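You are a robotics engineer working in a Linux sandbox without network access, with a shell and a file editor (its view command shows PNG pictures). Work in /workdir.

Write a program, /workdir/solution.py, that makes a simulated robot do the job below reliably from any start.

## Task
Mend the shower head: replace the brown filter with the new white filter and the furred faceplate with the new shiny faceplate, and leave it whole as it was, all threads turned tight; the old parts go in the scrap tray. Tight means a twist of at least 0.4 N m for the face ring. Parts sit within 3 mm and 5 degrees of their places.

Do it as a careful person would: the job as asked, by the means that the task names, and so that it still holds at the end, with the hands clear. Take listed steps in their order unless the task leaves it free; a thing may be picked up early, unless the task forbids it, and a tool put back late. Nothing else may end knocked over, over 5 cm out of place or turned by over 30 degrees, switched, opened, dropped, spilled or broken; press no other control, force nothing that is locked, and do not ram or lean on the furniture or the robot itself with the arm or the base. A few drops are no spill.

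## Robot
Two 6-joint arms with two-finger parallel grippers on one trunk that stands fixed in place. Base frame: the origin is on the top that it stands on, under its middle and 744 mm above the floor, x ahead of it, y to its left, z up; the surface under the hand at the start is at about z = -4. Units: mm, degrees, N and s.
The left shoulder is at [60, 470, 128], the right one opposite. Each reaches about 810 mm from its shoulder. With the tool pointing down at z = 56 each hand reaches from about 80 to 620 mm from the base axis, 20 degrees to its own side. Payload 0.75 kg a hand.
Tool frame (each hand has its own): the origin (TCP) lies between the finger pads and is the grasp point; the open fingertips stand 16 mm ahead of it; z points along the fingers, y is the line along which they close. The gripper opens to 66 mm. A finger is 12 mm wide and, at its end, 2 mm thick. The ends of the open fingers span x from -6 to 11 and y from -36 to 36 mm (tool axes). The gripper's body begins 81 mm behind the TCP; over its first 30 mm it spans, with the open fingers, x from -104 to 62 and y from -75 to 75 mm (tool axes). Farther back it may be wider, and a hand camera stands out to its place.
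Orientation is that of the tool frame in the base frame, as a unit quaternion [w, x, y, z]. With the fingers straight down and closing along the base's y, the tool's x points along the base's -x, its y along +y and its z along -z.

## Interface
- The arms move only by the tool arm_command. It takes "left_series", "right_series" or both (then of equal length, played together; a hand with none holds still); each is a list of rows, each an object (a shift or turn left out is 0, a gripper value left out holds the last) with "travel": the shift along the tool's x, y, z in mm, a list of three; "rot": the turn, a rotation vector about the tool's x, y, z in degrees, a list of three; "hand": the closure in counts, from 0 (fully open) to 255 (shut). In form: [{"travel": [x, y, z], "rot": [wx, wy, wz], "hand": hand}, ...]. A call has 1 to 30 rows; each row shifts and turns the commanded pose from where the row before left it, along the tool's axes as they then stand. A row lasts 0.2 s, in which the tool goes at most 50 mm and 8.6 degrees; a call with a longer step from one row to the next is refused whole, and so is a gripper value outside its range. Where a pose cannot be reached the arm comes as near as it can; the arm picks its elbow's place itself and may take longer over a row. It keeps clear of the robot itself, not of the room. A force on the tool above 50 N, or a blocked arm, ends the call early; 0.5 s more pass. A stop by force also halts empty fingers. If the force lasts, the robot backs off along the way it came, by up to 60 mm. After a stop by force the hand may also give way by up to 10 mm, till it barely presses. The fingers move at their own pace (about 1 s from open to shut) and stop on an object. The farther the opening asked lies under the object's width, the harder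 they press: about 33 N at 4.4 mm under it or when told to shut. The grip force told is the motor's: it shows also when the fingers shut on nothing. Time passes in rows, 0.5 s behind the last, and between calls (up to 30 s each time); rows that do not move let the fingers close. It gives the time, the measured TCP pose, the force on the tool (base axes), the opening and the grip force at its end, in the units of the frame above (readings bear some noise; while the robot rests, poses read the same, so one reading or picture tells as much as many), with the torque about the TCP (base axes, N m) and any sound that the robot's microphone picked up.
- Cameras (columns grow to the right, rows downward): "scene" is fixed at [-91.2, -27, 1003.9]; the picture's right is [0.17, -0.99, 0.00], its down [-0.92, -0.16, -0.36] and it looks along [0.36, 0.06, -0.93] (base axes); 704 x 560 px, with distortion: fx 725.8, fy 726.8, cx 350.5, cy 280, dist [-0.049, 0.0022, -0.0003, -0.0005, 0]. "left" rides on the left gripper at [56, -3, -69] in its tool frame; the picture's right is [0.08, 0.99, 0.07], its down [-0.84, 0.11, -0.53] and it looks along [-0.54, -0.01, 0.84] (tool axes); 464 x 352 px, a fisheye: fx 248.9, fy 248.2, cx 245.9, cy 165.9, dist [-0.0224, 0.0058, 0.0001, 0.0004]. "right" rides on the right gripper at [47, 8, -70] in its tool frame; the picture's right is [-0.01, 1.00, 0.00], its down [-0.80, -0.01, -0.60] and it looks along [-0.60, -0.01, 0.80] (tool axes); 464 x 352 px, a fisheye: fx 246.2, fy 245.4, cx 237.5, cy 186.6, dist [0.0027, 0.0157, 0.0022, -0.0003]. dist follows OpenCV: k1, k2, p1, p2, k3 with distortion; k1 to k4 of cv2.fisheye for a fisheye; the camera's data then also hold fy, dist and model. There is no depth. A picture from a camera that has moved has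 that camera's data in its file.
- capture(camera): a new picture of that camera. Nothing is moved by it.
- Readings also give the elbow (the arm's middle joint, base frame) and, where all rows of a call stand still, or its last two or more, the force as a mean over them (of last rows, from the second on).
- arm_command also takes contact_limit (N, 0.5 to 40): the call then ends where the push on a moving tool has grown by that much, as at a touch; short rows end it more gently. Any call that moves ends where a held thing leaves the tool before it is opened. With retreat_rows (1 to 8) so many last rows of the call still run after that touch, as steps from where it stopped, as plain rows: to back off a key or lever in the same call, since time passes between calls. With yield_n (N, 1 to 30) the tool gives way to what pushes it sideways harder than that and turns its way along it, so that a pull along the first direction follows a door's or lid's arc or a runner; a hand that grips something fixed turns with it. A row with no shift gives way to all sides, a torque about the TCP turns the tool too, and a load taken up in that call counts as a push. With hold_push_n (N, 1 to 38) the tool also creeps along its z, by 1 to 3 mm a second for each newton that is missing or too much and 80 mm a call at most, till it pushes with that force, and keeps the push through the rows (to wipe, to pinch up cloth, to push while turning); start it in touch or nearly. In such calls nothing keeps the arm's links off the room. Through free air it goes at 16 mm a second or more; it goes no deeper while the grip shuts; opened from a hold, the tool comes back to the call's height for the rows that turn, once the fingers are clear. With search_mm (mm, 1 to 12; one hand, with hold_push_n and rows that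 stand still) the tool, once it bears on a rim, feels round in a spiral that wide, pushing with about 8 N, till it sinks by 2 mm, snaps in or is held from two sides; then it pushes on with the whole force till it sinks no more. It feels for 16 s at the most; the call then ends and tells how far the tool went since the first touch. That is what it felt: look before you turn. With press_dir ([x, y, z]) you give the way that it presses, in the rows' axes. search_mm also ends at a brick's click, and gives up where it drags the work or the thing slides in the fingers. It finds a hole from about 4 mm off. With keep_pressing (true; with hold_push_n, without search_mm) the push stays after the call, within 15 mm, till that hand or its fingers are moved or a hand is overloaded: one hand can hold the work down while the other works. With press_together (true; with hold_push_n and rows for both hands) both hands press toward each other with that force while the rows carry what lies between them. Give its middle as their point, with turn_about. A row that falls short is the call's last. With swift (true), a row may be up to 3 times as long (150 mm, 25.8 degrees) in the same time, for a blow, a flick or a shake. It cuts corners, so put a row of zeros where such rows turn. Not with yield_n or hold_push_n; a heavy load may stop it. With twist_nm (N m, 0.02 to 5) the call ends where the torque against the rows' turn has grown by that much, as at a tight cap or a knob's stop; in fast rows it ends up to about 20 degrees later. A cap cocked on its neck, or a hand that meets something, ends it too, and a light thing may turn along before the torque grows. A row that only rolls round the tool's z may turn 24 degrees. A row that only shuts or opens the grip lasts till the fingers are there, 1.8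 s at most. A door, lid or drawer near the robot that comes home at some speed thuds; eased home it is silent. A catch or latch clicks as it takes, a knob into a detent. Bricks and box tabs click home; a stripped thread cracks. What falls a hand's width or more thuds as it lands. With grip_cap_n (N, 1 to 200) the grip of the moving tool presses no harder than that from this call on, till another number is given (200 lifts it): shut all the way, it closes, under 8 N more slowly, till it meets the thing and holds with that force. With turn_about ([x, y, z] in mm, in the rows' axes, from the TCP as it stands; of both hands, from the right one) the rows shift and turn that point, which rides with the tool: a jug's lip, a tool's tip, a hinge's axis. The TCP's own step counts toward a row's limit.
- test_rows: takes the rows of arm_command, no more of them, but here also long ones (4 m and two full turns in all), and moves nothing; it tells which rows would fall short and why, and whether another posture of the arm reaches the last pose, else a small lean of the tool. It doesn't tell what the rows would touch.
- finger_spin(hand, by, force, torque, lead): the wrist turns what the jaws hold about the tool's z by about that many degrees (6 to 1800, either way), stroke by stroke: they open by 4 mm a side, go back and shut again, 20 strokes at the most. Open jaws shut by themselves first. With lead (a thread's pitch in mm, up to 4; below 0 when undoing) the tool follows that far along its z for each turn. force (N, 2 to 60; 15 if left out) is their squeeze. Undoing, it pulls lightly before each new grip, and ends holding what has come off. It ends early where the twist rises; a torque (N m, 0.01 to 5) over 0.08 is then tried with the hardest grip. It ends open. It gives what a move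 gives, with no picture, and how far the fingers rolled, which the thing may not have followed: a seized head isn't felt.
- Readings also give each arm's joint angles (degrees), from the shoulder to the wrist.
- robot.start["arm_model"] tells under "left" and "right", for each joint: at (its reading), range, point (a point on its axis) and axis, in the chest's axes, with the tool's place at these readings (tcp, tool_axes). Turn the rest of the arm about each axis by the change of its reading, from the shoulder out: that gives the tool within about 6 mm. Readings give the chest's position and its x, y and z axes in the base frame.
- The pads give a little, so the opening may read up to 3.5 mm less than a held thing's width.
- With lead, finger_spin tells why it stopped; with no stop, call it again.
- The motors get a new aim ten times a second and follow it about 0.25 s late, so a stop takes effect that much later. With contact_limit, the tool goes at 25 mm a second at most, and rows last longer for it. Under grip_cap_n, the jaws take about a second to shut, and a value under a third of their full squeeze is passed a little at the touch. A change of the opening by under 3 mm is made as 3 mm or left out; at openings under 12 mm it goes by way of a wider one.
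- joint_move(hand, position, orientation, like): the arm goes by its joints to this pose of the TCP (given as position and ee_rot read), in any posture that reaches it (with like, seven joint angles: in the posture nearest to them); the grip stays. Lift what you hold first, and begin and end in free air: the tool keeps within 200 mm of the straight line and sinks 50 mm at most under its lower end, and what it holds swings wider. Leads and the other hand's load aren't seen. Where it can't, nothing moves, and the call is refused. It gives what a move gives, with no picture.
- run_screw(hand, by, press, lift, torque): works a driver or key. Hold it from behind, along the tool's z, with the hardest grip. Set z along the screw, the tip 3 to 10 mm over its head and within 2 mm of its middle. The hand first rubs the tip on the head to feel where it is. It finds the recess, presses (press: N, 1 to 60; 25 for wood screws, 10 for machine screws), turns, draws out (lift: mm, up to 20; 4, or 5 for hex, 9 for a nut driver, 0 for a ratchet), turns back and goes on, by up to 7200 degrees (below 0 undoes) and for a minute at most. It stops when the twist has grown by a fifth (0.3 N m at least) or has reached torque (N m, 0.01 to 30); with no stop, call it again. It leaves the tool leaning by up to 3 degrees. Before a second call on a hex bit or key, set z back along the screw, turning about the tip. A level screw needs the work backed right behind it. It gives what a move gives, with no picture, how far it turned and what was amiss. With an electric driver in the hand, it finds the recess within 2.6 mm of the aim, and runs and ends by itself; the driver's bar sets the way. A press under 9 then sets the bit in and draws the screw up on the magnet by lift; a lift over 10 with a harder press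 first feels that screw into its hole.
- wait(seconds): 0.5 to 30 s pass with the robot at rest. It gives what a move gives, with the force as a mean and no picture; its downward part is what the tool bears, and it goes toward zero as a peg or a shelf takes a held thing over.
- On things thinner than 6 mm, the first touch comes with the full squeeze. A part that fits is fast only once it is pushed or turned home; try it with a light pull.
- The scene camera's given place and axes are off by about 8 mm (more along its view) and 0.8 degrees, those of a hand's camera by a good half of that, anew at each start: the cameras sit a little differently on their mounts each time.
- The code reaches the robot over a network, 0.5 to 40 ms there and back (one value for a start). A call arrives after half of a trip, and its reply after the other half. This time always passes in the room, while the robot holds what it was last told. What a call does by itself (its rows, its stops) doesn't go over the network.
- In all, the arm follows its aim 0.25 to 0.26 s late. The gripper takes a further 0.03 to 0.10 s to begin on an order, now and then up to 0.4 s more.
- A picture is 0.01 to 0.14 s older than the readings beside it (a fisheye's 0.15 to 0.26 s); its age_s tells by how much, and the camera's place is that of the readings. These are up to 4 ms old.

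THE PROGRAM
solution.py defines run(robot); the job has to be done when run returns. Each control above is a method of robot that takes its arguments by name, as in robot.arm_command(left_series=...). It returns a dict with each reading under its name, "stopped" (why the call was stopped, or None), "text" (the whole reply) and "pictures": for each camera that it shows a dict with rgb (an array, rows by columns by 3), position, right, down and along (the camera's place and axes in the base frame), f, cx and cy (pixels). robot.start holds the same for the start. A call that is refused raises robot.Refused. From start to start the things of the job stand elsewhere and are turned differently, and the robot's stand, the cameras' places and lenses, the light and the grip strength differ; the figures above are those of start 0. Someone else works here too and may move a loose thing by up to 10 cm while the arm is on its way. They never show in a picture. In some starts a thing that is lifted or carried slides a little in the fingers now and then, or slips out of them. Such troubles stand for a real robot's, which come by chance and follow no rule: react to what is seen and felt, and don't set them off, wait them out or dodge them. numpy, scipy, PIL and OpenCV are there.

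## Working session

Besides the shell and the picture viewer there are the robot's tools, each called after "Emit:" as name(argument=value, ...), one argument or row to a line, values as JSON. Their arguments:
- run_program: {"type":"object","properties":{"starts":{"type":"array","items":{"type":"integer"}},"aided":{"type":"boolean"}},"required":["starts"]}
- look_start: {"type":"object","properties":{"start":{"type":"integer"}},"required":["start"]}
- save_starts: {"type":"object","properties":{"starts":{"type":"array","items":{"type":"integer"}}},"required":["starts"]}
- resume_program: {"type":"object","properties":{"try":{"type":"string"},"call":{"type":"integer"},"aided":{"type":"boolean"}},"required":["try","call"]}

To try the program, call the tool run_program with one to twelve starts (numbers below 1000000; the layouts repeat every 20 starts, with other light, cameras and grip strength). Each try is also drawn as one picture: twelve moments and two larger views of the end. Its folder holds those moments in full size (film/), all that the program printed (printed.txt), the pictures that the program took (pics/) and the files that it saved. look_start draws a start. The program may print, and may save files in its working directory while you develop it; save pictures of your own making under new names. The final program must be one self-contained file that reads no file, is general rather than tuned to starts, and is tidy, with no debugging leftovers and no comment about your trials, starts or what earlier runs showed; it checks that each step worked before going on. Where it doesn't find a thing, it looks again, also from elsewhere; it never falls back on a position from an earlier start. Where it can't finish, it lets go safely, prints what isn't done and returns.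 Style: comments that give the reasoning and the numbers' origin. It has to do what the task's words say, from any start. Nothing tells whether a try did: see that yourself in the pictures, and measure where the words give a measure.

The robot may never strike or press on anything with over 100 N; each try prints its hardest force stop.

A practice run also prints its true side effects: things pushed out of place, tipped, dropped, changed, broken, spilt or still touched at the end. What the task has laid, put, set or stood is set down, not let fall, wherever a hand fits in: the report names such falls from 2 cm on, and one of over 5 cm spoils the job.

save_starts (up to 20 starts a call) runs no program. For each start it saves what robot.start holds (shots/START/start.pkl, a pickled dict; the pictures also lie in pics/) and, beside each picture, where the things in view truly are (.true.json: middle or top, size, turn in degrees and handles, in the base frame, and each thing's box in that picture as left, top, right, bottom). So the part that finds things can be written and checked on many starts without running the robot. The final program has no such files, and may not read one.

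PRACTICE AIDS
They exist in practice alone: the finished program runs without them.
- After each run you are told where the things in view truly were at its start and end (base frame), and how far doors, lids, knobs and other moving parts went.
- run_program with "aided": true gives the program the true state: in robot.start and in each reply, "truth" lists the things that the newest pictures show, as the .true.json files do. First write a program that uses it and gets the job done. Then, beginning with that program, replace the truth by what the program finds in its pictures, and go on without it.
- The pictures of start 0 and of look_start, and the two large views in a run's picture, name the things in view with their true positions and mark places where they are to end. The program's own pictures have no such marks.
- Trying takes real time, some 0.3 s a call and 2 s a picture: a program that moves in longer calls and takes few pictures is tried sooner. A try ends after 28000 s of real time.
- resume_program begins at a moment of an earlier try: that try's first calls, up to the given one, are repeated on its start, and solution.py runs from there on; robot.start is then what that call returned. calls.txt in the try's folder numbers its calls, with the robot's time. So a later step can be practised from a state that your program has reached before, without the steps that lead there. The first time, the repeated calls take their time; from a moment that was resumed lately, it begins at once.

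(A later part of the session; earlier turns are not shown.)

View /workdir/v/m.png

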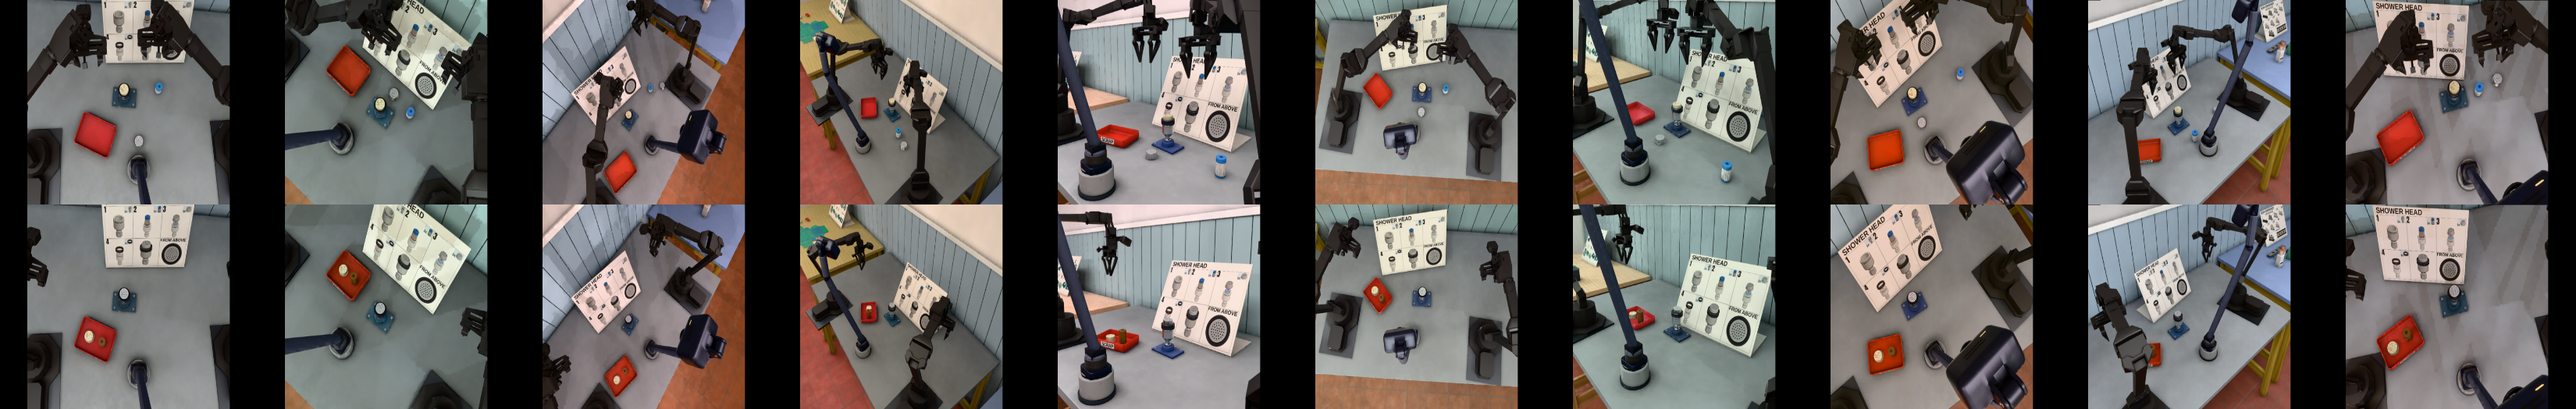

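View /workdir/runs/080_start603/film.png

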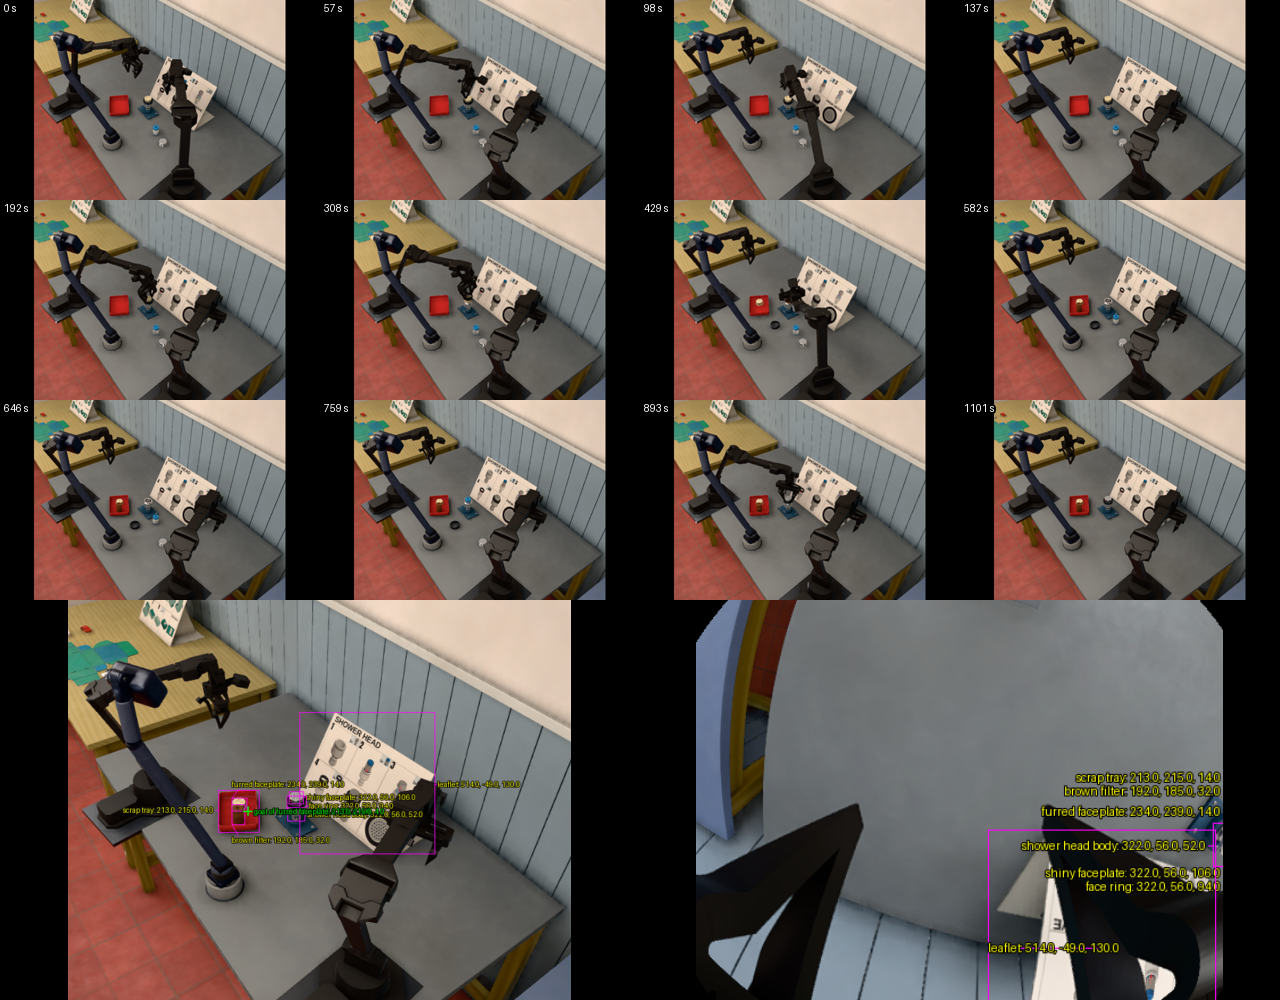

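```bash
cd /workdir; sed -n '/^class Repair/,$p' solution.py
```

```text
class Repair(Bench):
    """The steps of the job. Each begins from what is seen, so it can be begun again after a slip or a move."""

    ATTEMPTS = 5  # at each step

    # ---- Taking and putting down

    def reach_round(self, arm, part, tool, alone=True):
        """Bring the open fingers round a part; gives the tool's pose, as corrected on the way.

        The part is looked at from three heights: it may have been moved, and the nearest view is the most exact.
        """
        arm.grip(self.opening(part, inv(tool) @ part.pose))
        self.travel(arm, tool, alone)
        # At this height over its goal, the fingertips are level with the top of the part.
        top = apply(part.pose, part.cloud * self.size)[:, 2].max() - apply(tool, [[-6, 0, 16], [11, 0, 16]])[:, 2].min()
        for height in (top + 30, top + 7, 0):
            picture = self.look(arm)
            if picture.shows(picture.project(self.middle(part, part.pose))):
                seen = self.see(picture, part, [part.pose])
                if seen is not None:
                    moved = shift((self.middle(part, seen) - self.middle(part, part.pose)) * [1, 1, 0])
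                    tool, part.pose = moved @ tool, moved @ part.pose
                # If it was missed here before and other views then found it here again, this view is to blame.
                elif norm(part.pose[:3, 3] - part.missed_at) > 5:
                    part.missed_at, part.pose = part.pose[:3, 3], None
                    raise Trouble(f"the {part.name} is not where it was")
            if height == 0:
                arm.settle(shift(UP * (top + 7)) @ tool, 1.2, 3.0)
            arm.glide(arm.forward(arm.within_reach(shift(UP * height) @ tool)), step=10 if height > top + 10 else 5)
        arm.settle(tool, 0.8, 1.2)
        return tool

    def close_on(self, arm, part):
        """Shut the fingers on a part. The opening has to be its width, less what the pads give."""
        arm.shut()
        in_hand = inv(arm.pose) @ part.pose
        excess = arm.width - (self.span(part, in_hand) if quarters(part.pose) else part.diameter * self.size)
        if not -6 < excess < 2:
            part.pose = None
            # A little too wide means that they shut on its flange or rim, so take it higher next time.
            part.tips += 2 * (0 < excess < 20 and part is not self.ring)
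            raise Trouble(f"the fingers missed the {part.name}")
        in_hand[1, 3] -= self.middle(part, in_hand)[1]
        arm.load, part.in_hand, part.pose = part, in_hand, None

    def pick(self, arm, part, tool):
        """Take a part and lift it clear of what it sat on."""
        tool = self.reach_round(arm, part, tool)
        self.close_on(arm, part)
        if part is self.ring and self.over_head(tool) and not self.ring_comes_free(arm):
            raise Trouble("the face ring is still on its thread")
        arm.glide(shift(UP * self.rise(part)) @ tool, step=4)

    def see_load(self, arm):
        """See how the load lies in the fingers, in which it may have slid or swung; gives the picture."""
        part, picture = arm.load, self.look(arm)
        guesses = [arm.pose @ shift(UP * 10) @ nudge([0, 0, slide, 0, turn, 0]) @ shift(UP * -10) @ part.in_hand
                   for turn in (0, 15, -15, 30, -30) for slide in (0, 5)]
        seen = self.see(picture, part, guesses, (3, 1.5, 3, 1.5, 4, 0.1), axes=arm.pose[:3, :3])
        if seen is None:
            raise Trouble(f"the {part.name} is not in the hand as it was")
        part.in_hand = inv(arm.pose) @ seen
        return picture

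    def aim(self, arm, tool, target):
        """The tool's pose, changed so that the load, as it lies in the hand, comes to target."""
        axis = (tool @ arm.load.in_hand)[:3, 2]
        tool = frame(rot(np.degrees(np.cross(axis, target[:3, 2])))) @ tool
        return shift(apart(target, tool @ arm.load.in_hand)[:3]) @ tool

    def let_go(self, arm):
        """Relax the arm first, or it would spring forward as the fingers open."""
        part = arm.load
        arm.press(0)
        arm.load, part.pose = None, arm.pose @ part.in_hand
        arm.grip(self.opening(part, part.in_hand))

    def lower(self, arm, tool):
        """Lower the load till it bears on something, which shows as lag or as force, and let go there."""
        idle = max(arm.force[2], 4)
        for depth in range(-2, 20, 3):
            arm.glide(shift(UP * -depth) @ tool, step=3, free=False)
            if arm.pose[2, 3] > tool[2, 3] - depth + 2.0 or arm.force[2] > idle + 6:
                break
        self.let_go(arm)

    def set_down(self, arm, tool, target):
        """Carry the load to target, put it down, and see that it is there."""
        part = arm.load
        self.travel(arm, tool, alone=False)
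        for height in (40, 8):
            if self.in_tray(target[:3, 3]):
                self.check_tray(self.look(arm))
            self.see_load(arm)
            tool = self.aim(arm, tool, target)
            arm.glide(arm.forward(arm.within_reach(shift(UP * height) @ tool)), step=10)
        self.lower(arm, tool)
        arm.glide(shift(UP * 30) @ arm.pose)
        part.pose = self.see(self.look(arm), part, [target])

    def check_tray(self, picture):
        """The tray is loose. It has been moved if there is red beyond it, or too little where it should show."""
        red = largest_patch(red_cells(picture, self.table))
        beyond = (np.abs(apply(inv(self.tray), GRID)[..., :2]) - self.tray_half).max(2)
        in_view = np.all([picture.shows(picture.project(GRID + UP * (self.table + z))) for z in (6, 28)], axis=0)
        due = (beyond < 0) & in_view
        if (red & (beyond > 12)).sum() > 60 or red.sum() < 0.2 * due.sum() - 50:
            for part in self.parts:
                if part.pose is not None and self.in_tray(part.pose[:3, 3]):
                    part.pose = None
            self.tray = None
            raise Trouble("the scrap tray is not where it was")

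    def carry(self, part, spot, heading):
        """Put a part down at spot, lying as it does."""
        turns = quarters(part.pose)
        arm, give = self.fetch(part, self.resting(part, spot, turns, heading))
        self.set_down(arm, give, self.resting(part, spot, turns, bearing((give @ part.in_hand)[:3, 2])))
        self.find(part)

    def move_toward(self, arm, part):
        """Move a part to a free place within this arm's reach, if a hand can do that."""
        for spot in self.free_spots(arm, part)[:40:4]:
            heading = bearing(part.pose[:3, 2])
            if self.plan(part, self.resting(part, spot, quarters(part.pose), heading)):
                return self.carry(part, spot, heading)

    def fetch(self, part, target, **choice):
        """Pick a part up so that it can be put at target; gives the arm and its tool's pose there.

        Where no hand can do that, the part or its neighbours are first moved to better places.
        """
        loose = [other for other in self.parts if other.pose is not None and not self.over_head(other.pose)]
        crowding = [other for other in loose if other is not part and norm(apart(other.pose, part.pose)[:2]) < 110
                    and not self.in_tray(other.pose[:3, 3])]
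        plan = self.plan(part, target, **choice)
        for moved in (part, *crowding, part):
            if plan is None:
                self.move_toward((choice.get("arms") or self.by_nearness(target[:3, 3]))[0], moved)
                plan = self.plan(part, target, **choice)
        if plan is None or quarters(part.pose) != quarters(target):
            raise Trouble(f"no hand can carry the {part.name} to its place")
        arm, take, give = plan
        self.pick(arm, part, take)
        return arm, give

    def tipping_place(self, part):
        """An arm, a spot and a heading where the hand has room to swing through a quarter turn.

        It swings sideways: along the arm, the wrist would have to pass through its straight position.
        """
        room, hand = cKDTree(self.cloud([other for other in self.parts if other is not part])), hand_cloud(66)
        spots = {arm: self.free_spots(arm, part) for arm in self.by_nearness(part.pose[:3, 3])}
        for gap in (30, 12):
            for arm in spots:
                for turn in (80, -80, 55, -55, 110, -110):
                    for spot in spots[arm]:
                        tools = [arm.stance(spot + UP * 20, lean, turn) for lean in (-47, 55, -25, 25, 0)]
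                        swept = np.vstack([apply(tool, hand) for tool in tools])
                        ends = [shift(UP * z) @ tool for tool in tools for z in (0, 35)]
                        # Well clear of the mast, clear of the things, and within reach all the way.
                        if (norm(swept[:, :2], axis=1).min() > 140
                                and room.query(swept, distance_upper_bound=gap)[0].min() > gap
                                and all(arm.solve(end) is not None for end in ends)):
                            return arm, spot, bearing(spot - arm.shoulder) + turn
        raise Trouble(f"there is no room to stand the {part.name} up")

    def stand_up(self, part):
        """Find a part and, if it has fallen over, stand it upright.

        For each quarter turn the hand takes it leaning one way and puts it down leaning the other way.
        """
        self.find(part)
        if tilt(part.pose) < 9:
            return
        arm, spot, ahead = self.tipping_place(part)
        self.carry(part, spot, ahead)
        turns = quarters(part.pose)
        if not turns:
            return
        heading = bearing(part.pose[:3, 2]) if turns == 1 else ahead + 180
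        outward = np.cos(np.radians(heading - ahead)) > 0
        spot = np.r_[self.middle(part, part.pose)[:2], self.table]
        turn = (heading - bearing(spot - arm.shoulder) + 180 * outward) % 360 - 180
        # At greater leans the hand's bracket or its camera would meet the top.
        before, after = (-43, 52) if outward else (52, -43)
        part.pose = self.resting(part, spot, turns, heading)
        self.reach_round(arm, part, self.grasp(arm, part, part.pose, 0, turn))
        for left in range(turns - 1, -1, -1):
            target = self.resting(part, np.r_[self.middle(part, part.pose)[:2], self.table], left, heading)
            angle = min(tilt(part.pose) - tilt(target), 95) * np.sign(after - before)
            take = self.grasp(arm, part, part.pose, 4.5 - angle / 2, turn)
            arm.glide(take)
            arm.settle(take, 1.2, 1.2)
            self.close_on(arm, part)
            give = take @ frame(rot([0, -angle, 0]))
            give = shift(self.middle(part, target) - self.middle(part, give @ part.in_hand)) @ give
            arm.glide(shift(UP * 25) @ take)
            arm.glide(shift(UP * 20) @ give)
            arm.glide(shift(UP * 10) @ give)
            self.lower(arm, shift(UP * 4) @ give)
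            part.pose = shift((self.middle(part, part.pose) - self.middle(part, target)) * [1, 1, 0]) @ target
        arm.glide(shift(UP * 70) @ arm.pose)
        spot, part.pose = part.pose[:3, 3], None
        part.pose = self.inspect(part, spot)
        if part.pose is None or quarters(part.pose):
            raise Trouble(f"the {part.name} does not stand upright")

    def slide_on(self, part, target):
        """Fetch a part and slide it down onto its seat; gives the arm. Where it catches, aim a little aside."""
        mouth = part.overlap * self.size
        arm, tool = self.fetch(part, target, leans=(0, 10, 20, -15))
        self.travel(arm, tool)
        for attempt in range(8):
            # Two tries at the middle, then an even spiral about it.
            aside = shift(rot(UP * 137.5 * attempt)[:, 0] * 0.8 * np.sqrt(max(attempt - 1, 0)))
            for height in (7 if attempt else 22, 7, 5):
                self.see_load(arm)
                tool = self.aim(arm, tool, aside @ target)
                arm.glide(arm.forward(arm.within_reach(shift(UP * (mouth + height)) @ tool)), step=8)
            arm.settle(shift(UP * (mouth + 5)) @ tool, 0.45, 1.5)
            done = arm.feel_down(shift(UP * (mouth - 5)) @ tool, 3)
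            # The filter rubs over all its length. The faceplate is a loose fit and is not forced.
            if part is self.new_filter:
                done = arm.push_down(tool) < mouth - 4
            else:
                done = done and arm.feel_down(shift(-UP) @ tool, 3.5)
            if done:
                self.let_go(arm)
                return arm
            arm.glide(shift(UP * (mouth + 7)) @ tool, step=4, free=False)
        raise Trouble(f"the {part.name} does not go onto its seat")

    def sits(self, part, within):
        """Whether a part stands square on the head, less than `within` over its seat."""
        miss = apart(part.pose, self.seat(part))
        return norm(miss[:2]) < 3 + within / 5 and miss[2] < within and tilt(part.pose) < 4 + within / 2

    def seen_seated(self, arm, part, within):
        """Back the hand off and see whether a part sits. One view can deceive, so a no is checked from other sides."""
        arm.glide(arm.forward(arm.within_reach(shift(UP * 30) @ arm.pose)))
        arm.grip(66)
        for side in (0, 90, -90):
            picture = self.look_at(part, self.seat(part), side) if side else self.look(arm)
            part.pose = picture and self.see_on_head(picture, part)
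            if part.pose is not None and self.sits(part, within):
                return True
        return False

    def check_seated(self, arm, part, within):
        if not self.seen_seated(arm, part, within):
            raise Trouble(f"the {part.name} is not on its seat")

    # ---- The face ring

    @property
    def ring_arm(self):
        return self.by_nearness(self.head.pose[:3, 3])[0]

    def grip_ring(self, turn):
        """Take the ring on the head with the wrist at this turn. If it is held, let go and turn back first."""
        arm, ring = self.ring_arm, self.ring
        if arm.load:
            self.let_go(arm)
            ring.pose = shift(ring.pose[:3, 3])
            arm.swing(arm.within_reach(self.grasp(arm, ring, ring.pose, 0, turn)))
            seen = self.see(self.look(arm), ring, [ring.pose], (2, 2, 3, 1.5, 1.5, 0.1))
            if seen is None:
                ring.pose = None
                raise Trouble("the face ring does not sit square")
            ring.pose = shift(seen[:3, 3])
            arm.settle(self.grasp(arm, ring, ring.pose, 0, turn), 0.7, 1.2)
        else:
            self.reach_round(arm, ring, self.grasp(arm, ring, ring.pose, 0, turn))
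        self.close_on(arm, ring)

    def ring_comes_free(self, arm):
        """Try to lift the ring off.

        A ring that is still on its thread would take the head out of the socket. So it is lifted only 9 mm at first,
        and the faceplate's holes have to show that the rest has stayed down.
        """
        tool, seat = arm.pose, self.seat(self.old_plate)
        arm.glide(shift(UP * 9) @ tool, step=3, free=False)
        holes = fit(self.look(arm), NEW_PLATE, seat, self.size, (2, 2, 6, 0.5, 0.5, 0.1), 20)
        if arm.pose[2, 3] > tool[2, 3] + 5 and holes.share > 0.5 and holes.pose[2, 3] < seat[2, 3] + 2.5:
            arm.glide(shift(UP * 30) @ tool, step=4)
            return True
        arm.glide(tool, step=3, free=False)
        return False

    def take_ring_off(self):
        """Unscrew the ring and put it aside.

        The wrist makes strokes of 320 degrees, and the thread's pitch is 2 mm. The first stroke has to break the ring
        loose, so only the later ones stop at a twist.
        """
        arm, ring = self.ring_arm, self.ring
        self.stand_up(ring)
        if not self.over_head(ring.pose):
            return
        for stroke in range(10):
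            self.grip_ring(-160)
            jammed = not arm.roll(-320, 8, 2 * self.size, twist=0.4 if stroke else None)
            if jammed:
                arm.roll(20, 4)
            if (jammed or stroke >= 2) and self.ring_comes_free(arm):
                self.set_down(arm, *self.place_aside(arm, ring))
                return self.find(ring)
        raise Trouble("the face ring does not come off")

    def place_aside(self, arm, part):
        """The tool's pose and the part's for putting it down at a free place."""
        for spot in self.free_spots(arm, part):
            tool = self.best_grasp(arm, part, shift(spot), 0)[1]
            if tool is not None:
                return tool, shift(spot)
        raise Trouble(f"there is no room for the {part.name}")

    def tighten(self, arm, idle):
        """Turn the ring on in small steps; tells whether it got tight.

        idle is the twist that the wrist's friction shows. The task asks for 0.4 N m; since the reading is only reckoned
        from the motors, 0.72 is aimed at and 0.5 is the least that counts.
        """
        self.grip_ring(30)
        twists = [0]
        while len(twists) < 40 and twists[-1] < 0.72:
            arm.roll(1.2, 2)
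            twists.append(arm.twist - idle)
        print(f"The face ring took a twist of {max(twists):.2f} N m.")
        return max(twists) > 0.5

    def hook_ring_on(self, arm):
        """Put the ring over the faceplate and let it down to the thread.

        Its inner lip, 11.6 mm up, clears the faceplate by only 0.6 mm. So the ring comes cocked: its low side goes down
        beside the faceplate's edge and is drawn against it, and then the ring is laid level.
        """
        lip, face = UP * 11.6 * self.size, UP * 20 * self.size
        top = apply(self.new_plate.pose, face)
        self.fetch(self.ring, shift(top - lip), arms=[arm], leans=[0])
        level = self.grasp(arm, self.ring, shift(top - lip), 0, 0)
        self.travel(arm, level)

        def cocked(height, aside, angle):
            """The tool's pose with the lip so high over the face, so far to the low side, and tilted by angle."""
            return frame(rot(np.cross(UP, low) * angle), top + UP * height + low * aside) @ shift(-top) @ tool

        for low in (-level[:3, 0], level[:3, 0]) * 3:
            for height in (23, 8, 8):
                plate = fit(self.see_load(arm), NEW_PLATE, self.new_plate.pose, self.size, (2, 2, 3, 0.5, 0.5, 0.1), 13)
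                if plate.share > NEW_PLATE.enough:
                    top = apply(plate.pose, face)
                tool = self.aim(arm, level, shift(top - lip))
                arm.glide(shift(UP * height) @ tool)
            if arm.solve(cocked(7, 3, 11), bend=15) is None:
                continue
            arm.glide(cocked(7, 3, 11), step=1.5)
            arm.glide(cocked(1.3, 3, 11), step=1.5)
            arm.settle(cocked(1.3, 3, 11), 1.0, 0.6)
            for stage in ((1.3, -4.5, 11), (-3, -4.5, 0), (-5, -2, 0), (-9, 0, 0)):
                arm.glide(cocked(*stage), step=1.5, free=False)
            if arm.pose[2, 3] < tool[2, 3] - 3:
                return
            arm.glide(shift(UP * 23) @ tool, step=3, free=False)
        raise Trouble("the face ring does not go over the faceplate")

    def screw_ring_on(self):
        """Screw the ring down and tighten it. If it binds short of its seat, it is taken off for a new start."""
        arm, ring = self.ring_arm, self.ring
        self.stand_up(ring)
        if not self.sits(ring, 15):
            self.fit_plate()
            self.hook_ring_on(arm)
        idle, tight = [0.15], False
        for _ in range(12):
            self.grip_ring(160)
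            arm.press(2)
            if arm.roll(320, 3, 2 * self.size, twist=0.35):
                idle.append(arm.twist)
            elif self.tighten(arm, np.median(idle)):
                tight = True
                break
        self.let_go(arm)
        if not (self.seen_seated(arm, ring, 2.5) and tight):
            self.take_ring_off()
            ring.pose = None
            raise Trouble("the face ring did not get tight on its seat")

    # ---- The old parts

    def tray_spot(self, part):
        """The end of the tray's floor that is farther from the other old part."""
        other = self.old_filter if part is self.old_plate else self.old_plate
        self.find(other)
        ends = apply(self.tray, [[side * 0.42 * self.tray_half[0], 0, 4] for side in (-1, 1)])
        return max(ends, key=lambda spot: norm(spot - self.middle(other, other.pose)))

    def scrap(self, part):
        """Put an old part into the tray. One that has slipped and fallen in is put to its place as well."""
        self.find(part)
        spot, across = self.tray_spot(part), bearing(self.tray[:3, 1])
        if part is self.old_filter and self.sits(part, 40):
            self.pull_filter()
        elif (not self.in_tray(self.middle(part, part.pose))
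              or self.plan(part, self.resting(part, spot, quarters(part.pose), across))):
            self.carry(part, spot, across)
        self.find(part)
        if not self.in_tray(self.middle(part, part.pose)):
            raise Trouble(f"the {part.name} is not in the scrap tray")

    def plan_pull(self):
        """Poses for the right hand on the body, from the side, and the left one on the filter, clear of it."""
        best, hand = (np.inf, None, None), hand_cloud(66)
        for lean in (78, 70, 62):
            hold_cost, hold = self.best_grasp(self.right, self.head, self.head.pose, lean)
            for other_lean in (0, 10, -10, 20, -20, 30, -30):
                effort = hold_cost + abs(other_lean) / 2
                if effort < best[0]:
                    cost, take = self.best_grasp(self.left, self.old_filter, self.old_filter.pose, other_lean,
                                                 apply(hold, hand[hand[:, 2] < -40]))
                    if effort + cost < best[0]:
                        best = effort + cost, hold, take
        if best[1] is None:
            raise Trouble("the two hands do not fit round the shower head")
        return best[1:]

    def hold_body(self, arm, tool):
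        """Take the head's body from the side and keep it down in its socket."""
        arm.grip(66)
        self.travel(arm, shift(UP * 120) @ tool)
        arm.glide(shift(UP * 45) @ tool, step=10)
        seen = self.see(arm.look(), self.old_filter, [self.old_filter.pose], (3, 3, 3, 0.3, 0.3, 0.1), 30)
        if seen is not None:
            tool = tool @ shift([0, apart(seen, self.old_filter.pose)[:3] @ tool[:3, 1], 0])
        arm.glide(tool)
        arm.settle(tool, 0.8, 2.0)
        arm.shut()
        if abs(arm.width - self.head.diameter * self.size) > 5:
            raise Trouble("the fingers missed the body of the shower head")
        # The pads slip on chrome from about 14 N on, so the body is also wedged sideways in the socket.
        # The first press takes up the play.
        for _ in range(2):
            arm.press(7, 7 * tool[:3, 1])

    def pull_filter(self):
        """Pull the brown filter out while the other hand holds the body, and stand it in the tray."""
        part, arm, holder = self.old_filter, self.left, self.right
        hold, take = self.plan_pull()
        target = shift(self.tray_spot(part))
        lean = np.degrees(np.arcsin(-take[2, 0]))
        give = self.best_grasp(arm, part, target, lean)[1]
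        if give is None:
            raise Trouble("the left hand does not get into the scrap tray")
        self.hold_body(holder, hold)
        take = self.reach_round(arm, part, take, alone=False)
        self.close_on(arm, part)
        start, level, newtons = arm.command, holder.pose[2, 3], 7
        # The soft arm pulls the harder the farther its command runs ahead. If the body rises, press harder.
        for height in range(8, 130, 8):
            arm.play([shift(UP * (height - 4)) @ start, shift(UP * height) @ start])
            holder.read(arm.reply)
            if arm.pose[2, 3] - take[2, 3] > self.rise(part) - 3:
                break
            if holder.pose[2, 3] > level + 2:
                newtons = min(newtons + 5, 25)
                holder.press(newtons, 7 * hold[:3, 1])
        else:
            raise Trouble("the brown filter is stuck")
        arm.glide(shift(UP * self.rise(part)) @ take, step=4)
        self.set_down(arm, give, target)
        self.withdraw(holder)

    def withdraw(self, arm):
        """Let go and park. A hand that came from the side first goes straight up."""
        arm.load = None
        arm.press(0)
        arm.grip(66)
        if tilt(arm.pose) < 125:
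            arm.glide(shift(UP * 110) @ arm.pose, step=10)
        self.park(arm)

    # ---- The new parts

    def fit_filter(self):
        """Slide the white filter in. The last millimetres take a push on its top with the fingertips."""
        part = self.new_filter
        # It is loose, so see where it is now.
        part.pose = None
        self.stand_up(part)
        if not self.sits(part, 36):
            self.check_seated(self.slide_on(part, self.seat(part)), part, 36)
        arm = self.ring_arm
        top = arm.stance(apply(part.pose, UP * part.shape.height * self.size)) @ shift([-2, 0, -16])
        home = shift(UP * (self.seat(part)[2, 3] - part.pose[2, 3])) @ top
        self.travel(arm, shift(UP * 25) @ top)
        self.look(arm)
        arm.grip(18)
        arm.glide(shift(UP * 6) @ top)
        arm.settle(shift(UP * 6) @ top, 1.0, 2.0)
        arm.push_down(shift(UP * -6) @ home)
        self.check_seated(arm, part, 2.5)
        print(f"The white filter sits {norm(apart(part.pose, self.seat(part))[:3]):.1f} mm from its place.")

    def fit_plate(self):
        """Lay the shiny faceplate over the filter's end, which may stand a little off the middle."""
        part = self.new_plate
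        part.pose = None
        self.stand_up(part)
        if not self.sits(part, 2):
            target = shift([*apply(self.new_filter.pose, UP * 54 * self.size)[:2], self.seat(part)[2, 3]])
            self.check_seated(self.slide_on(part, target), part, 2)

    # ---- The whole job

    def recover(self):
        """After a trouble, free and park both hands. A load is put down aside, unless it is on the head."""
        for arm in self.arms:
            arm.read(self.robot.wait(seconds=1))
            arm.regain_command()
        tray_moved = self.head.pose is not None and self.tray is None
        for arm in self.arms:
            part = arm.load
            if part and arm.width > 8:
                held = arm.pose @ part.in_hand
                if not (self.over_head(held) and held[2, 3] < self.seat(part)[2, 3] + part.overlap * self.size):
                    if self.tray is None:
                        self.withdraw(self.left if arm is self.right else self.right)
                        self.find_tray()
                    tool, target = self.place_aside(arm, part)
                    tool = self.aim(arm, tool, target)
                    self.travel(arm, tool, alone=False)
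                    arm.glide(shift(UP * 15) @ tool, step=10)
                    self.lower(arm, tool)
                    part.pose = None
            self.withdraw(arm)
        if tray_moved:
            self.find_tray()

    def attempt(self, name, step):
        """Do a step, starting it anew after each trouble; tells whether it was done. If not, the hands let go."""
        for failures in range(self.ATTEMPTS + 1):
            try:
                if failures:
                    self.recover()
                if failures < self.ATTEMPTS:
                    step()
                    return True
            except Exception as trouble:
                print(f"Could not {name}: {trouble}")
        return False

    def mend(self):
        steps = [("find the things", self.survey),
                 ("take the face ring off", self.take_ring_off),
                 ("scrap the furred faceplate", lambda: self.scrap(self.old_plate)),
                 ("scrap the brown filter", lambda: self.scrap(self.old_filter)),
                 ("fit the white filter", self.fit_filter),
                 ("fit the shiny faceplate", self.fit_plate),
                 ("screw the face ring tight", self.screw_ring_on),
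                 ("take the hands away", lambda: self.park(self.ring_arm))]
        while steps and self.attempt(*steps[0]):
            del steps[0]
        print("Not done: " + "; ".join(name for name, _ in steps) if steps else "The shower head is mended.")


def run(robot):
    Repair(robot).mend()
```

```bash
cd /workdir; md5sum solution.py dev/solution_v6.py; ls runs/080_start603 runs/080_start603/pics | head -20; grep -n -i "left the\|thud\|stopped\|slip" runs/080_start603/calls.txt | cut -c1-220 | head -30; grep -n "wait" runs/080_start603/calls.txt runs/080_start609/calls.txt | cut -c1-160 | head -30
```

```text
365d2491758effbbb5fe2a1025848948  solution.py
365d2491758effbbb5fe2a1025848948  dev/solution_v6.py
runs/080_start603:
calls.txt
film
film.png
pics
printed.txt
solution.py

runs/080_start603/pics:
000_left.json
000_left.png
000_right.json
000_right.png
000_scene.json
000_scene.png
006_left.json
006_left.png
007_right.json
007_right.png
008_scene.json
runs/080_start603/calls.txt:161:161 357.5 s wait
runs/080_start603/calls.txt:163:163 359.8 s wait
runs/080_start603/calls.txt:270:270 555.8 s wait
runs/080_start603/calls.txt:272:272 558.1 s wait
runs/080_start603/calls.txt:301:301 619.3 s wait
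runs/080_start603/calls.txt:303:303 621.5 s wait
runs/080_start609/calls.txt:378:378 745.1 s wait
runs/080_start609/calls.txt:380:380 747.5 s wait
```

Emit:
run_program(
  starts=[610,611,612,613,614,615,616,617,618,619],
)

```text
start 610: the program ran to its end; ended at 931 s after 452 calls; force stops 0; side effects: none; picture: runs/081_start610/film.png
truly, at the start (base frame, mm): white filter middle [127.0, -233.0, 23.0], turned -105.0 degrees; shiny faceplate middle [247.0, -295.0, 4.0], turned 64.0 degrees; face ring middle [290.0, -58.0, 92.0], turned -105.0 degrees; furred faceplate middle [290.0, -58.0, 104.0], turned -105.0 degrees; scrap top [264.0, 241.0, -2.0], turned -133.0 degrees; shower head body middle [290.0, -58.0, 48.0], turned -105.0 degrees; scrap tray middle [264.0, 241.0, 8.0], turned -133.0 degrees; leaflet middle [547.0, -30.0, 126.0], turned -103.0 degrees
truly, at the end (base frame, mm): shiny faceplate middle [290.0, -59.0, 104.0], turned 73.0 degrees; face ring middle [290.0, -58.0, 92.0], turned -128.0 degrees; brown filter middle [241.0, 216.0, 27.0], turned -69.0 degrees; furred faceplate middle [288.0, 265.0, 8.0], turned -168.0 degrees; scrap top [264.0, 240.0, -2.0], turned -133.0 degrees; scrap tray middle [264.0, 240.0, 8.0], turned -133.0 degrees; shower head body middle [290.0, -58.0, 48.0], turned -108.0 degrees
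The white filter sits 0.9 mm from its place.
The face ring took a twist of 0.76 N m.
The shower head is mended.

start 611: the program ran to its end; ended at 901 s after 423 calls; force stops 0; side effects: none; picture: runs/081_start611/film.png
truly, at the start (base frame, mm): white filter middle [251.0, -251.0, 24.0], turned 67.0 degrees; shiny faceplate middle [263.0, -40.0, 7.0], turned -115.0 degrees; face ring middle [263.0, 88.0, 89.0], turned -76.0 degrees; furred faceplate middle [263.0, 88.0, 100.0], turned -76.0 degrees; scrap top [245.0, 333.0, 1.0], turned -90.0 degrees; leaflet middle [503.0, 33.0, 140.0], turned -63.0 degrees; shower head body middle [263.0, 88.0, 48.0], turned -76.0 degrees; scrap tray middle [245.0, 333.0, 10.0], turned -90.0 degrees
truly, at the end (base frame, mm): shiny faceplate middle [262.0, 88.0, 100.0], turned -113.0 degrees; face ring middle [263.0, 88.0, 89.0], turned -31.0 degrees; brown filter middle [246.0, 296.0, 28.0], turned -34.0 degrees; furred faceplate middle [245.0, 366.0, 11.0], turned -101.0 degrees; scrap top [245.0, 333.0, 1.0], turned -90.0 degrees; scrap tray middle [245.0, 333.0, 10.0], turned -90.0 degrees; shower head body middle [263.0, 88.0, 48.0], turned -79.0 degrees
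The white filter sits 1.6 mm from its place.
The face ring took a twist of 0.76 N m.
The shower head is mended.

start 612: the program ran to its end; ended at 977 s after 483 calls; force stops 0; side effects: none; picture: runs/081_start612/film.png
truly, at the start (base frame, mm): white filter middle [277.0, -127.0, 16.0], turned -29.0 degrees; shiny faceplate middle [238.0, -248.0, 0.0], turned -174.0 degrees; face ring middle [275.0, -17.0, 78.0], turned -88.0 degrees; furred faceplate middle [275.0, -17.0, 89.0], turned -88.0 degrees; scrap top [212.0, 156.0, -6.0], turned -42.0 degrees; shower head body middle [275.0, -17.0, 39.0], turned -88.0 degrees; leaflet middle [503.0, -134.0, 122.0], turned -94.0 degrees; scrap tray middle [212.0, 156.0, 4.0], turned -42.0 degrees
truly, at the end (base frame, mm): shiny faceplate middle [275.0, -18.0, 89.0], turned -164.0 degrees; face ring middle [275.0, -17.0, 78.0], turned 9.0 degrees; brown filter middle [238.0, 130.0, 20.0], turned -28.0 degrees; furred faceplate middle [184.0, 172.0, 4.0], turned -65.0 degrees; scrap top [212.0, 156.0, -6.0], turned -42.0 degrees; scrap tray middle [212.0, 156.0, 4.0], turned -42.0 degrees; leaflet middle [503.0, -134.0, 122.0], turned -94.0 degrees; shower head body middle [275.0, -17.0, 39.0], turned -91.0 degrees
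Could not fit the white filter: the white filter is not where it was
The white filter sits 1.5 mm from its place.
The face ring took a twist of 0.73 N m.
The shower head is mended.

start 613: the program ran to its end; ended at 1058 s after 485 calls; force stops 0; side effects: none; picture: runs/081_start613/film.png
truly, at the start (base frame, mm): white filter middle [177.0, -134.0, 22.0], turned 147.0 degrees; shiny faceplate middle [72.0, -279.0, 5.0], turned -172.0 degrees; face ring middle [179.0, 3.0, 86.0], turned -97.0 degrees; furred faceplate middle [179.0, 3.0, 97.0], turned -97.0 degrees; scrap top [77.0, 185.0, 0.0], turned -71.0 degrees; shower head body middle [179.0, 3.0, 45.0], turned -97.0 degrees; leaflet middle [470.0, 53.0, 121.0], turned -88.0 degrees; scrap tray middle [77.0, 185.0, 10.0], turned -71.0 degrees
truly, at the end (base frame, mm): shiny faceplate middle [179.0, 3.0, 97.0], turned 172.0 degrees; face ring middle [179.0, 3.0, 86.0], turned 48.0 degrees; brown filter middle [90.0, 149.0, 26.0], turned -73.0 degrees; furred faceplate middle [67.0, 216.0, 10.0], turned -86.0 degrees; scrap top [77.0, 185.0, 0.0], turned -71.0 degrees; scrap tray middle [77.0, 185.0, 10.0], turned -71.0 degrees; leaflet middle [470.0, 53.0, 121.0], turned -88.0 degrees
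The white filter sits 0.7 mm from its place.
The face ring took a twist of 0.75 N m.
The shower head is mended.

start 614: the program ran to its end; ended at 929 s after 449 calls; force stops 0; side effects: none; picture: runs/081_start614/film.png
truly, at the start (base frame, mm): white filter middle [235.0, -75.0, 17.0], turned -116.0 degrees; shiny faceplate middle [138.0, -203.0, 1.0], turned -162.0 degrees; face ring middle [231.0, 33.0, 78.0], turned -87.0 degrees; furred faceplate middle [231.0, 33.0, 88.0], turned -87.0 degrees; scrap top [154.0, 280.0, -4.0], turned -56.0 degrees; leaflet middle [425.0, -16.0, 115.0], turned -94.0 degrees; shower head body middle [231.0, 33.0, 39.0], turned -87.0 degrees; scrap tray middle [154.0, 280.0, 6.0], turned -56.0 degrees
truly, at the end (base frame, mm): shiny faceplate middle [230.0, 34.0, 88.0], turned -165.0 degrees; face ring middle [231.0, 33.0, 78.0], turned 135.0 degrees; brown filter middle [173.0, 249.0, 21.0], turned -39.0 degrees; furred faceplate middle [132.0, 311.0, 5.0], turned -73.0 degrees; scrap top [154.0, 280.0, -4.0], turned -56.0 degrees; scrap tray middle [154.0, 280.0, 6.0], turned -56.0 degrees; shower head body middle [231.0, 33.0, 39.0], turned -90.0 degrees; leaflet middle [425.0, -16.0, 115.0], turned -94.0 degrees
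Could not fit the white filter: the white filter is not where it was
The white filter sits 0.8 mm from its place.
The face ring took a twist of 0.74 N m.
The shower head is mended.

start 615: the program ran to its end; ended at 950 s after 446 calls; force stops 0; side effects: none; picture: runs/081_start615/film.png
truly, at the start (base frame, mm): white filter middle [329.0, -243.0, 24.0], turned 2.0 degrees; shiny faceplate middle [343.0, -151.0, 6.0], turned 89.0 degrees; face ring middle [323.0, -27.0, 90.0], turned -79.0 degrees; furred faceplate middle [323.0, -27.0, 101.0], turned -79.0 degrees; scrap top [162.0, 143.0, 0.0], turned -56.0 degrees; shower head body middle [323.0, -27.0, 48.0], turned -79.0 degrees; leaflet middle [541.0, -32.0, 128.0], turned -86.0 degrees; scrap tray middle [162.0, 143.0, 11.0], turned -56.0 degrees
truly, at the end (base frame, mm): shiny faceplate middle [323.0, -27.0, 101.0], turned 87.0 degrees; face ring middle [323.0, -27.0, 90.0], turned 159.0 degrees; brown filter middle [182.0, 112.0, 28.0], turned -75.0 degrees; furred faceplate middle [142.0, 169.0, 10.0], turned -68.0 degrees; scrap top [162.0, 143.0, 0.0], turned -56.0 degrees; scrap tray middle [162.0, 143.0, 11.0], turned -56.0 degrees; shower head body middle [323.0, -27.0, 48.0], turned -83.0 degrees
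The white filter sits 1.2 mm from its place.
The face ring took a twist of 0.74 N m.
The shower head is mended.

start 616: the program ran to its end; ended at 988 s after 458 calls; force stops 0; side effects: none; picture: runs/081_start616/film.png
truly, at the start (base frame, mm): white filter middle [299.0, -221.0, 21.0], turned -175.0 degrees; shiny faceplate middle [155.0, -79.0, 3.0], turned 84.0 degrees; face ring middle [302.0, -25.0, 90.0], turned -97.0 degrees; furred faceplate middle [302.0, -25.0, 102.0], turned -97.0 degrees; scrap top [179.0, 240.0, -3.0], turned -113.0 degrees; shower head body middle [302.0, -25.0, 46.0], turned -97.0 degrees; leaflet middle [548.0, 8.0, 132.0], turned -92.0 degrees; scrap tray middle [179.0, 240.0, 7.0], turned -113.0 degrees
truly, at the end (base frame, mm): white filter middle [302.0, -25.0, 77.0], turned -164.0 degrees; shiny faceplate middle [301.0, -25.0, 102.0], turned 58.0 degrees; face ring middle [302.0, -25.0, 90.0], turned -27.0 degrees; brown filter middle [167.0, 206.0, 25.0], turned -79.0 degrees; furred faceplate middle [195.0, 271.0, 7.0], turned -111.0 degrees; scrap top [180.0, 240.0, -3.0], turned -113.0 degrees; scrap tray middle [180.0, 240.0, 7.0], turned -113.0 degrees; shower head body middle [302.0, -25.0, 46.0], turned -100.0 degrees
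The white filter sits 1.2 mm from its place.
The face ring took a twist of 0.75 N m.
The shower head is mended.

start 617: the program ran to its end; ended at 904 s after 438 calls; force stops 0; side effects: none; picture: runs/081_start617/film.png
truly, at the start (base frame, mm): white filter middle [219.0, -38.0, 21.0], turned -130.0 degrees; shiny faceplate middle [221.0, -259.0, 5.0], turned 69.0 degrees; face ring middle [298.0, 6.0, 83.0], turned -79.0 degrees; furred faceplate middle [298.0, 6.0, 93.0], turned -79.0 degrees; scrap top [147.0, 144.0, 0.0], turned -92.0 degrees; shower head body middle [298.0, 6.0, 44.0], turned -79.0 degrees; leaflet middle [513.0, 190.0, 139.0], turned -82.0 degrees; scrap tray middle [147.0, 144.0, 9.0], turned -92.0 degrees
truly, at the end (base frame, mm): shiny faceplate middle [298.0, 7.0, 93.0], turned 76.0 degrees; face ring middle [298.0, 6.0, 83.0], turned 134.0 degrees; brown filter middle [146.0, 107.0, 25.0], turned -89.0 degrees; furred faceplate middle [148.0, 180.0, 9.0], turned -86.0 degrees; scrap top [147.0, 144.0, 0.0], turned -92.0 degrees; leaflet middle [513.0, 190.0, 139.0], turned -82.0 degrees; scrap tray middle [147.0, 144.0, 9.0], turned -92.0 degrees; shower head body middle [298.0, 6.0, 44.0], turned -82.0 degrees
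The white filter sits 1.6 mm from its place.
The face ring took a twist of 0.81 N m.
The shower head is mended.

start 618: the program ran to its end; ended at 985 s after 469 calls; force stops 0; side effects: none; picture: runs/081_start618/film.png
truly, at the start (base frame, mm): white filter middle [193.0, -168.0, 20.0], turned -144.0 degrees; shiny faceplate middle [59.0, -245.0, 4.0], turned 86.0 degrees; face ring middle [208.0, -48.0, 81.0], turned -94.0 degrees; furred faceplate middle [208.0, -48.0, 92.0], turned -94.0 degrees; scrap top [205.0, 128.0, -2.0], turned -142.0 degrees; shower head body middle [208.0, -48.0, 42.0], turned -94.0 degrees; leaflet middle [490.0, 44.0, 133.0], turned -92.0 degrees
truly, at the end (base frame, mm): white filter middle [208.0, -48.0, 70.0], turned -145.0 degrees; shiny faceplate middle [208.0, -49.0, 92.0], turned 78.0 degrees; face ring middle [208.0, -48.0, 81.0], turned 164.0 degrees; brown filter middle [174.0, 103.0, 24.0], turned -38.0 degrees; furred faceplate middle [237.0, 150.0, 8.0], turned -155.0 degrees; scrap top [205.0, 127.0, -2.0], turned -142.0 degrees; scrap tray middle [205.0, 127.0, 9.0], turned -142.0 degrees; shower head body middle [208.0, -48.0, 42.0], turned -97.0 degrees; leaflet middle [490.0, 44.0, 133.0], turned -92.0 degrees
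The white filter sits 1.2 mm from its place.
Could not fit the shiny faceplate: the shiny faceplate is not where it was
The face ring took a twist of 0.78 N m.
The shower head is mended.

start 619: the program ran to its end; ended at 973 s after 470 calls; force stops 0; side effects: none; picture: runs/081_start619/film.png
truly, at the start (base frame, mm): white filter middle [263.0, -98.0, 22.0], turned -30.0 degrees; shiny faceplate middle [198.0, -131.0, 5.0], turned 50.0 degrees; face ring middle [333.0, 4.0, 87.0], turned -84.0 degrees; furred faceplate middle [333.0, 4.0, 98.0], turned -84.0 degrees; scrap top [273.0, 177.0, -2.0], turned -81.0 degrees; shower head body middle [333.0, 4.0, 45.0], turned -84.0 degrees; scrap tray middle [273.0, 177.0, 8.0], turned -81.0 degrees; leaflet middle [634.0, -6.0, 131.0], turned -85.0 degrees
truly, at the end (base frame, mm): shiny faceplate middle [333.0, 4.0, 98.0], turned 40.0 degrees; face ring middle [333.0, 4.0, 87.0], turned -71.0 degrees; brown filter middle [276.0, 142.0, 25.0], turned -77.0 degrees; furred faceplate middle [266.0, 208.0, 8.0], turned -103.0 degrees; scrap top [274.0, 177.0, -2.0], turned -81.0 degrees; scrap tray middle [274.0, 177.0, 8.0], turned -81.0 degrees; shower head body middle [333.0, 4.0, 45.0], turned -87.0 degrees
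The white filter sits 0.7 mm from its place.
The face ring took a twist of 0.83 N m.
The shower head is mended.
```

```bash
cd /workdir; md5sum solution.py dev/solution_v6.py runs/081_start619/solution.py runs/080_start600/solution.py
python3 - <<'EOF'
import cv2,numpy as np,glob,os
def ends(r):
    fs=sorted(glob.glob(glob.glob('/workdir/runs/*_start%s'%r)[-1]+'/film/*'))
    fs=[f for f in fs if f.split('/')[-1][0].isdigit()] or fs
    return np.vstack([cv2.resize(cv2.imread(f),(380,262)) for f in (fs[0],fs[-1])])
cv2.imwrite('v/m.png',np.vstack([np.hstack([ends(r) for r in range(a,a+5)]) for a in (610,615)]))
rows=[]
for run in ('080_start603','080_start606','080_start609','081_start612','081_start614','081_start618'):
    waits=[int(l.split()[0]) for l in open(f'runs/{run}/calls.txt') if 'wait' in l][::2]
    ps=sorted(glob.glob(f'runs/{run}/pics/*.png')); n=lambda f:int(os.path.basename(f).split('_')[0])
    print(run,waits,len(ps))
    for w in waits:
        sc=[f for f in ps if 'scene' in f]; hd=[f for f in ps if 'scene' not in f]
        pick=[[f for f in sc if n(f)<w][-1],*[f for f in hd if n(f)<w][-2:],[f for f in hd if n(f)>w][0],([f for f in sc if n(f)>w] or sc[-1:])[0]]
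        ims=[]
        for f in pick:
            im=cv2.resize(cv2.imread(f),(330,250)); cv2.putText(im,run[-3:]+' '+os.path.basename(f)[:-4],(4,16),0,.5,(0,255,255),1); ims.append(im)
        rows.append(np.hstack(ims))
cv2.imwrite('v/m2.png',np.vstack(rows[:4])); cv2.imwrite('v/m3.png',np.vstack(rows[4:]))
EOF
grep -n -i "start [0-9]\|trial\|run [0-9]\|practice\|debug\|todo\|truth" solution.py; awk 'length>120' solution.py | wc -l
```

```text
365d2491758effbbb5fe2a1025848948  solution.py
365d2491758effbbb5fe2a1025848948  dev/solution_v6.py
365d2491758effbbb5fe2a1025848948  runs/081_start619/solution.py
365d2491758effbbb5fe2a1025848948  runs/080_start600/solution.py
080_start603 [161, 270, 301] 113
080_start606 [305] 103
080_start609 [378] 102
081_start612 [257] 103
081_start614 [226] 100
081_start618 [312] 103
0
```

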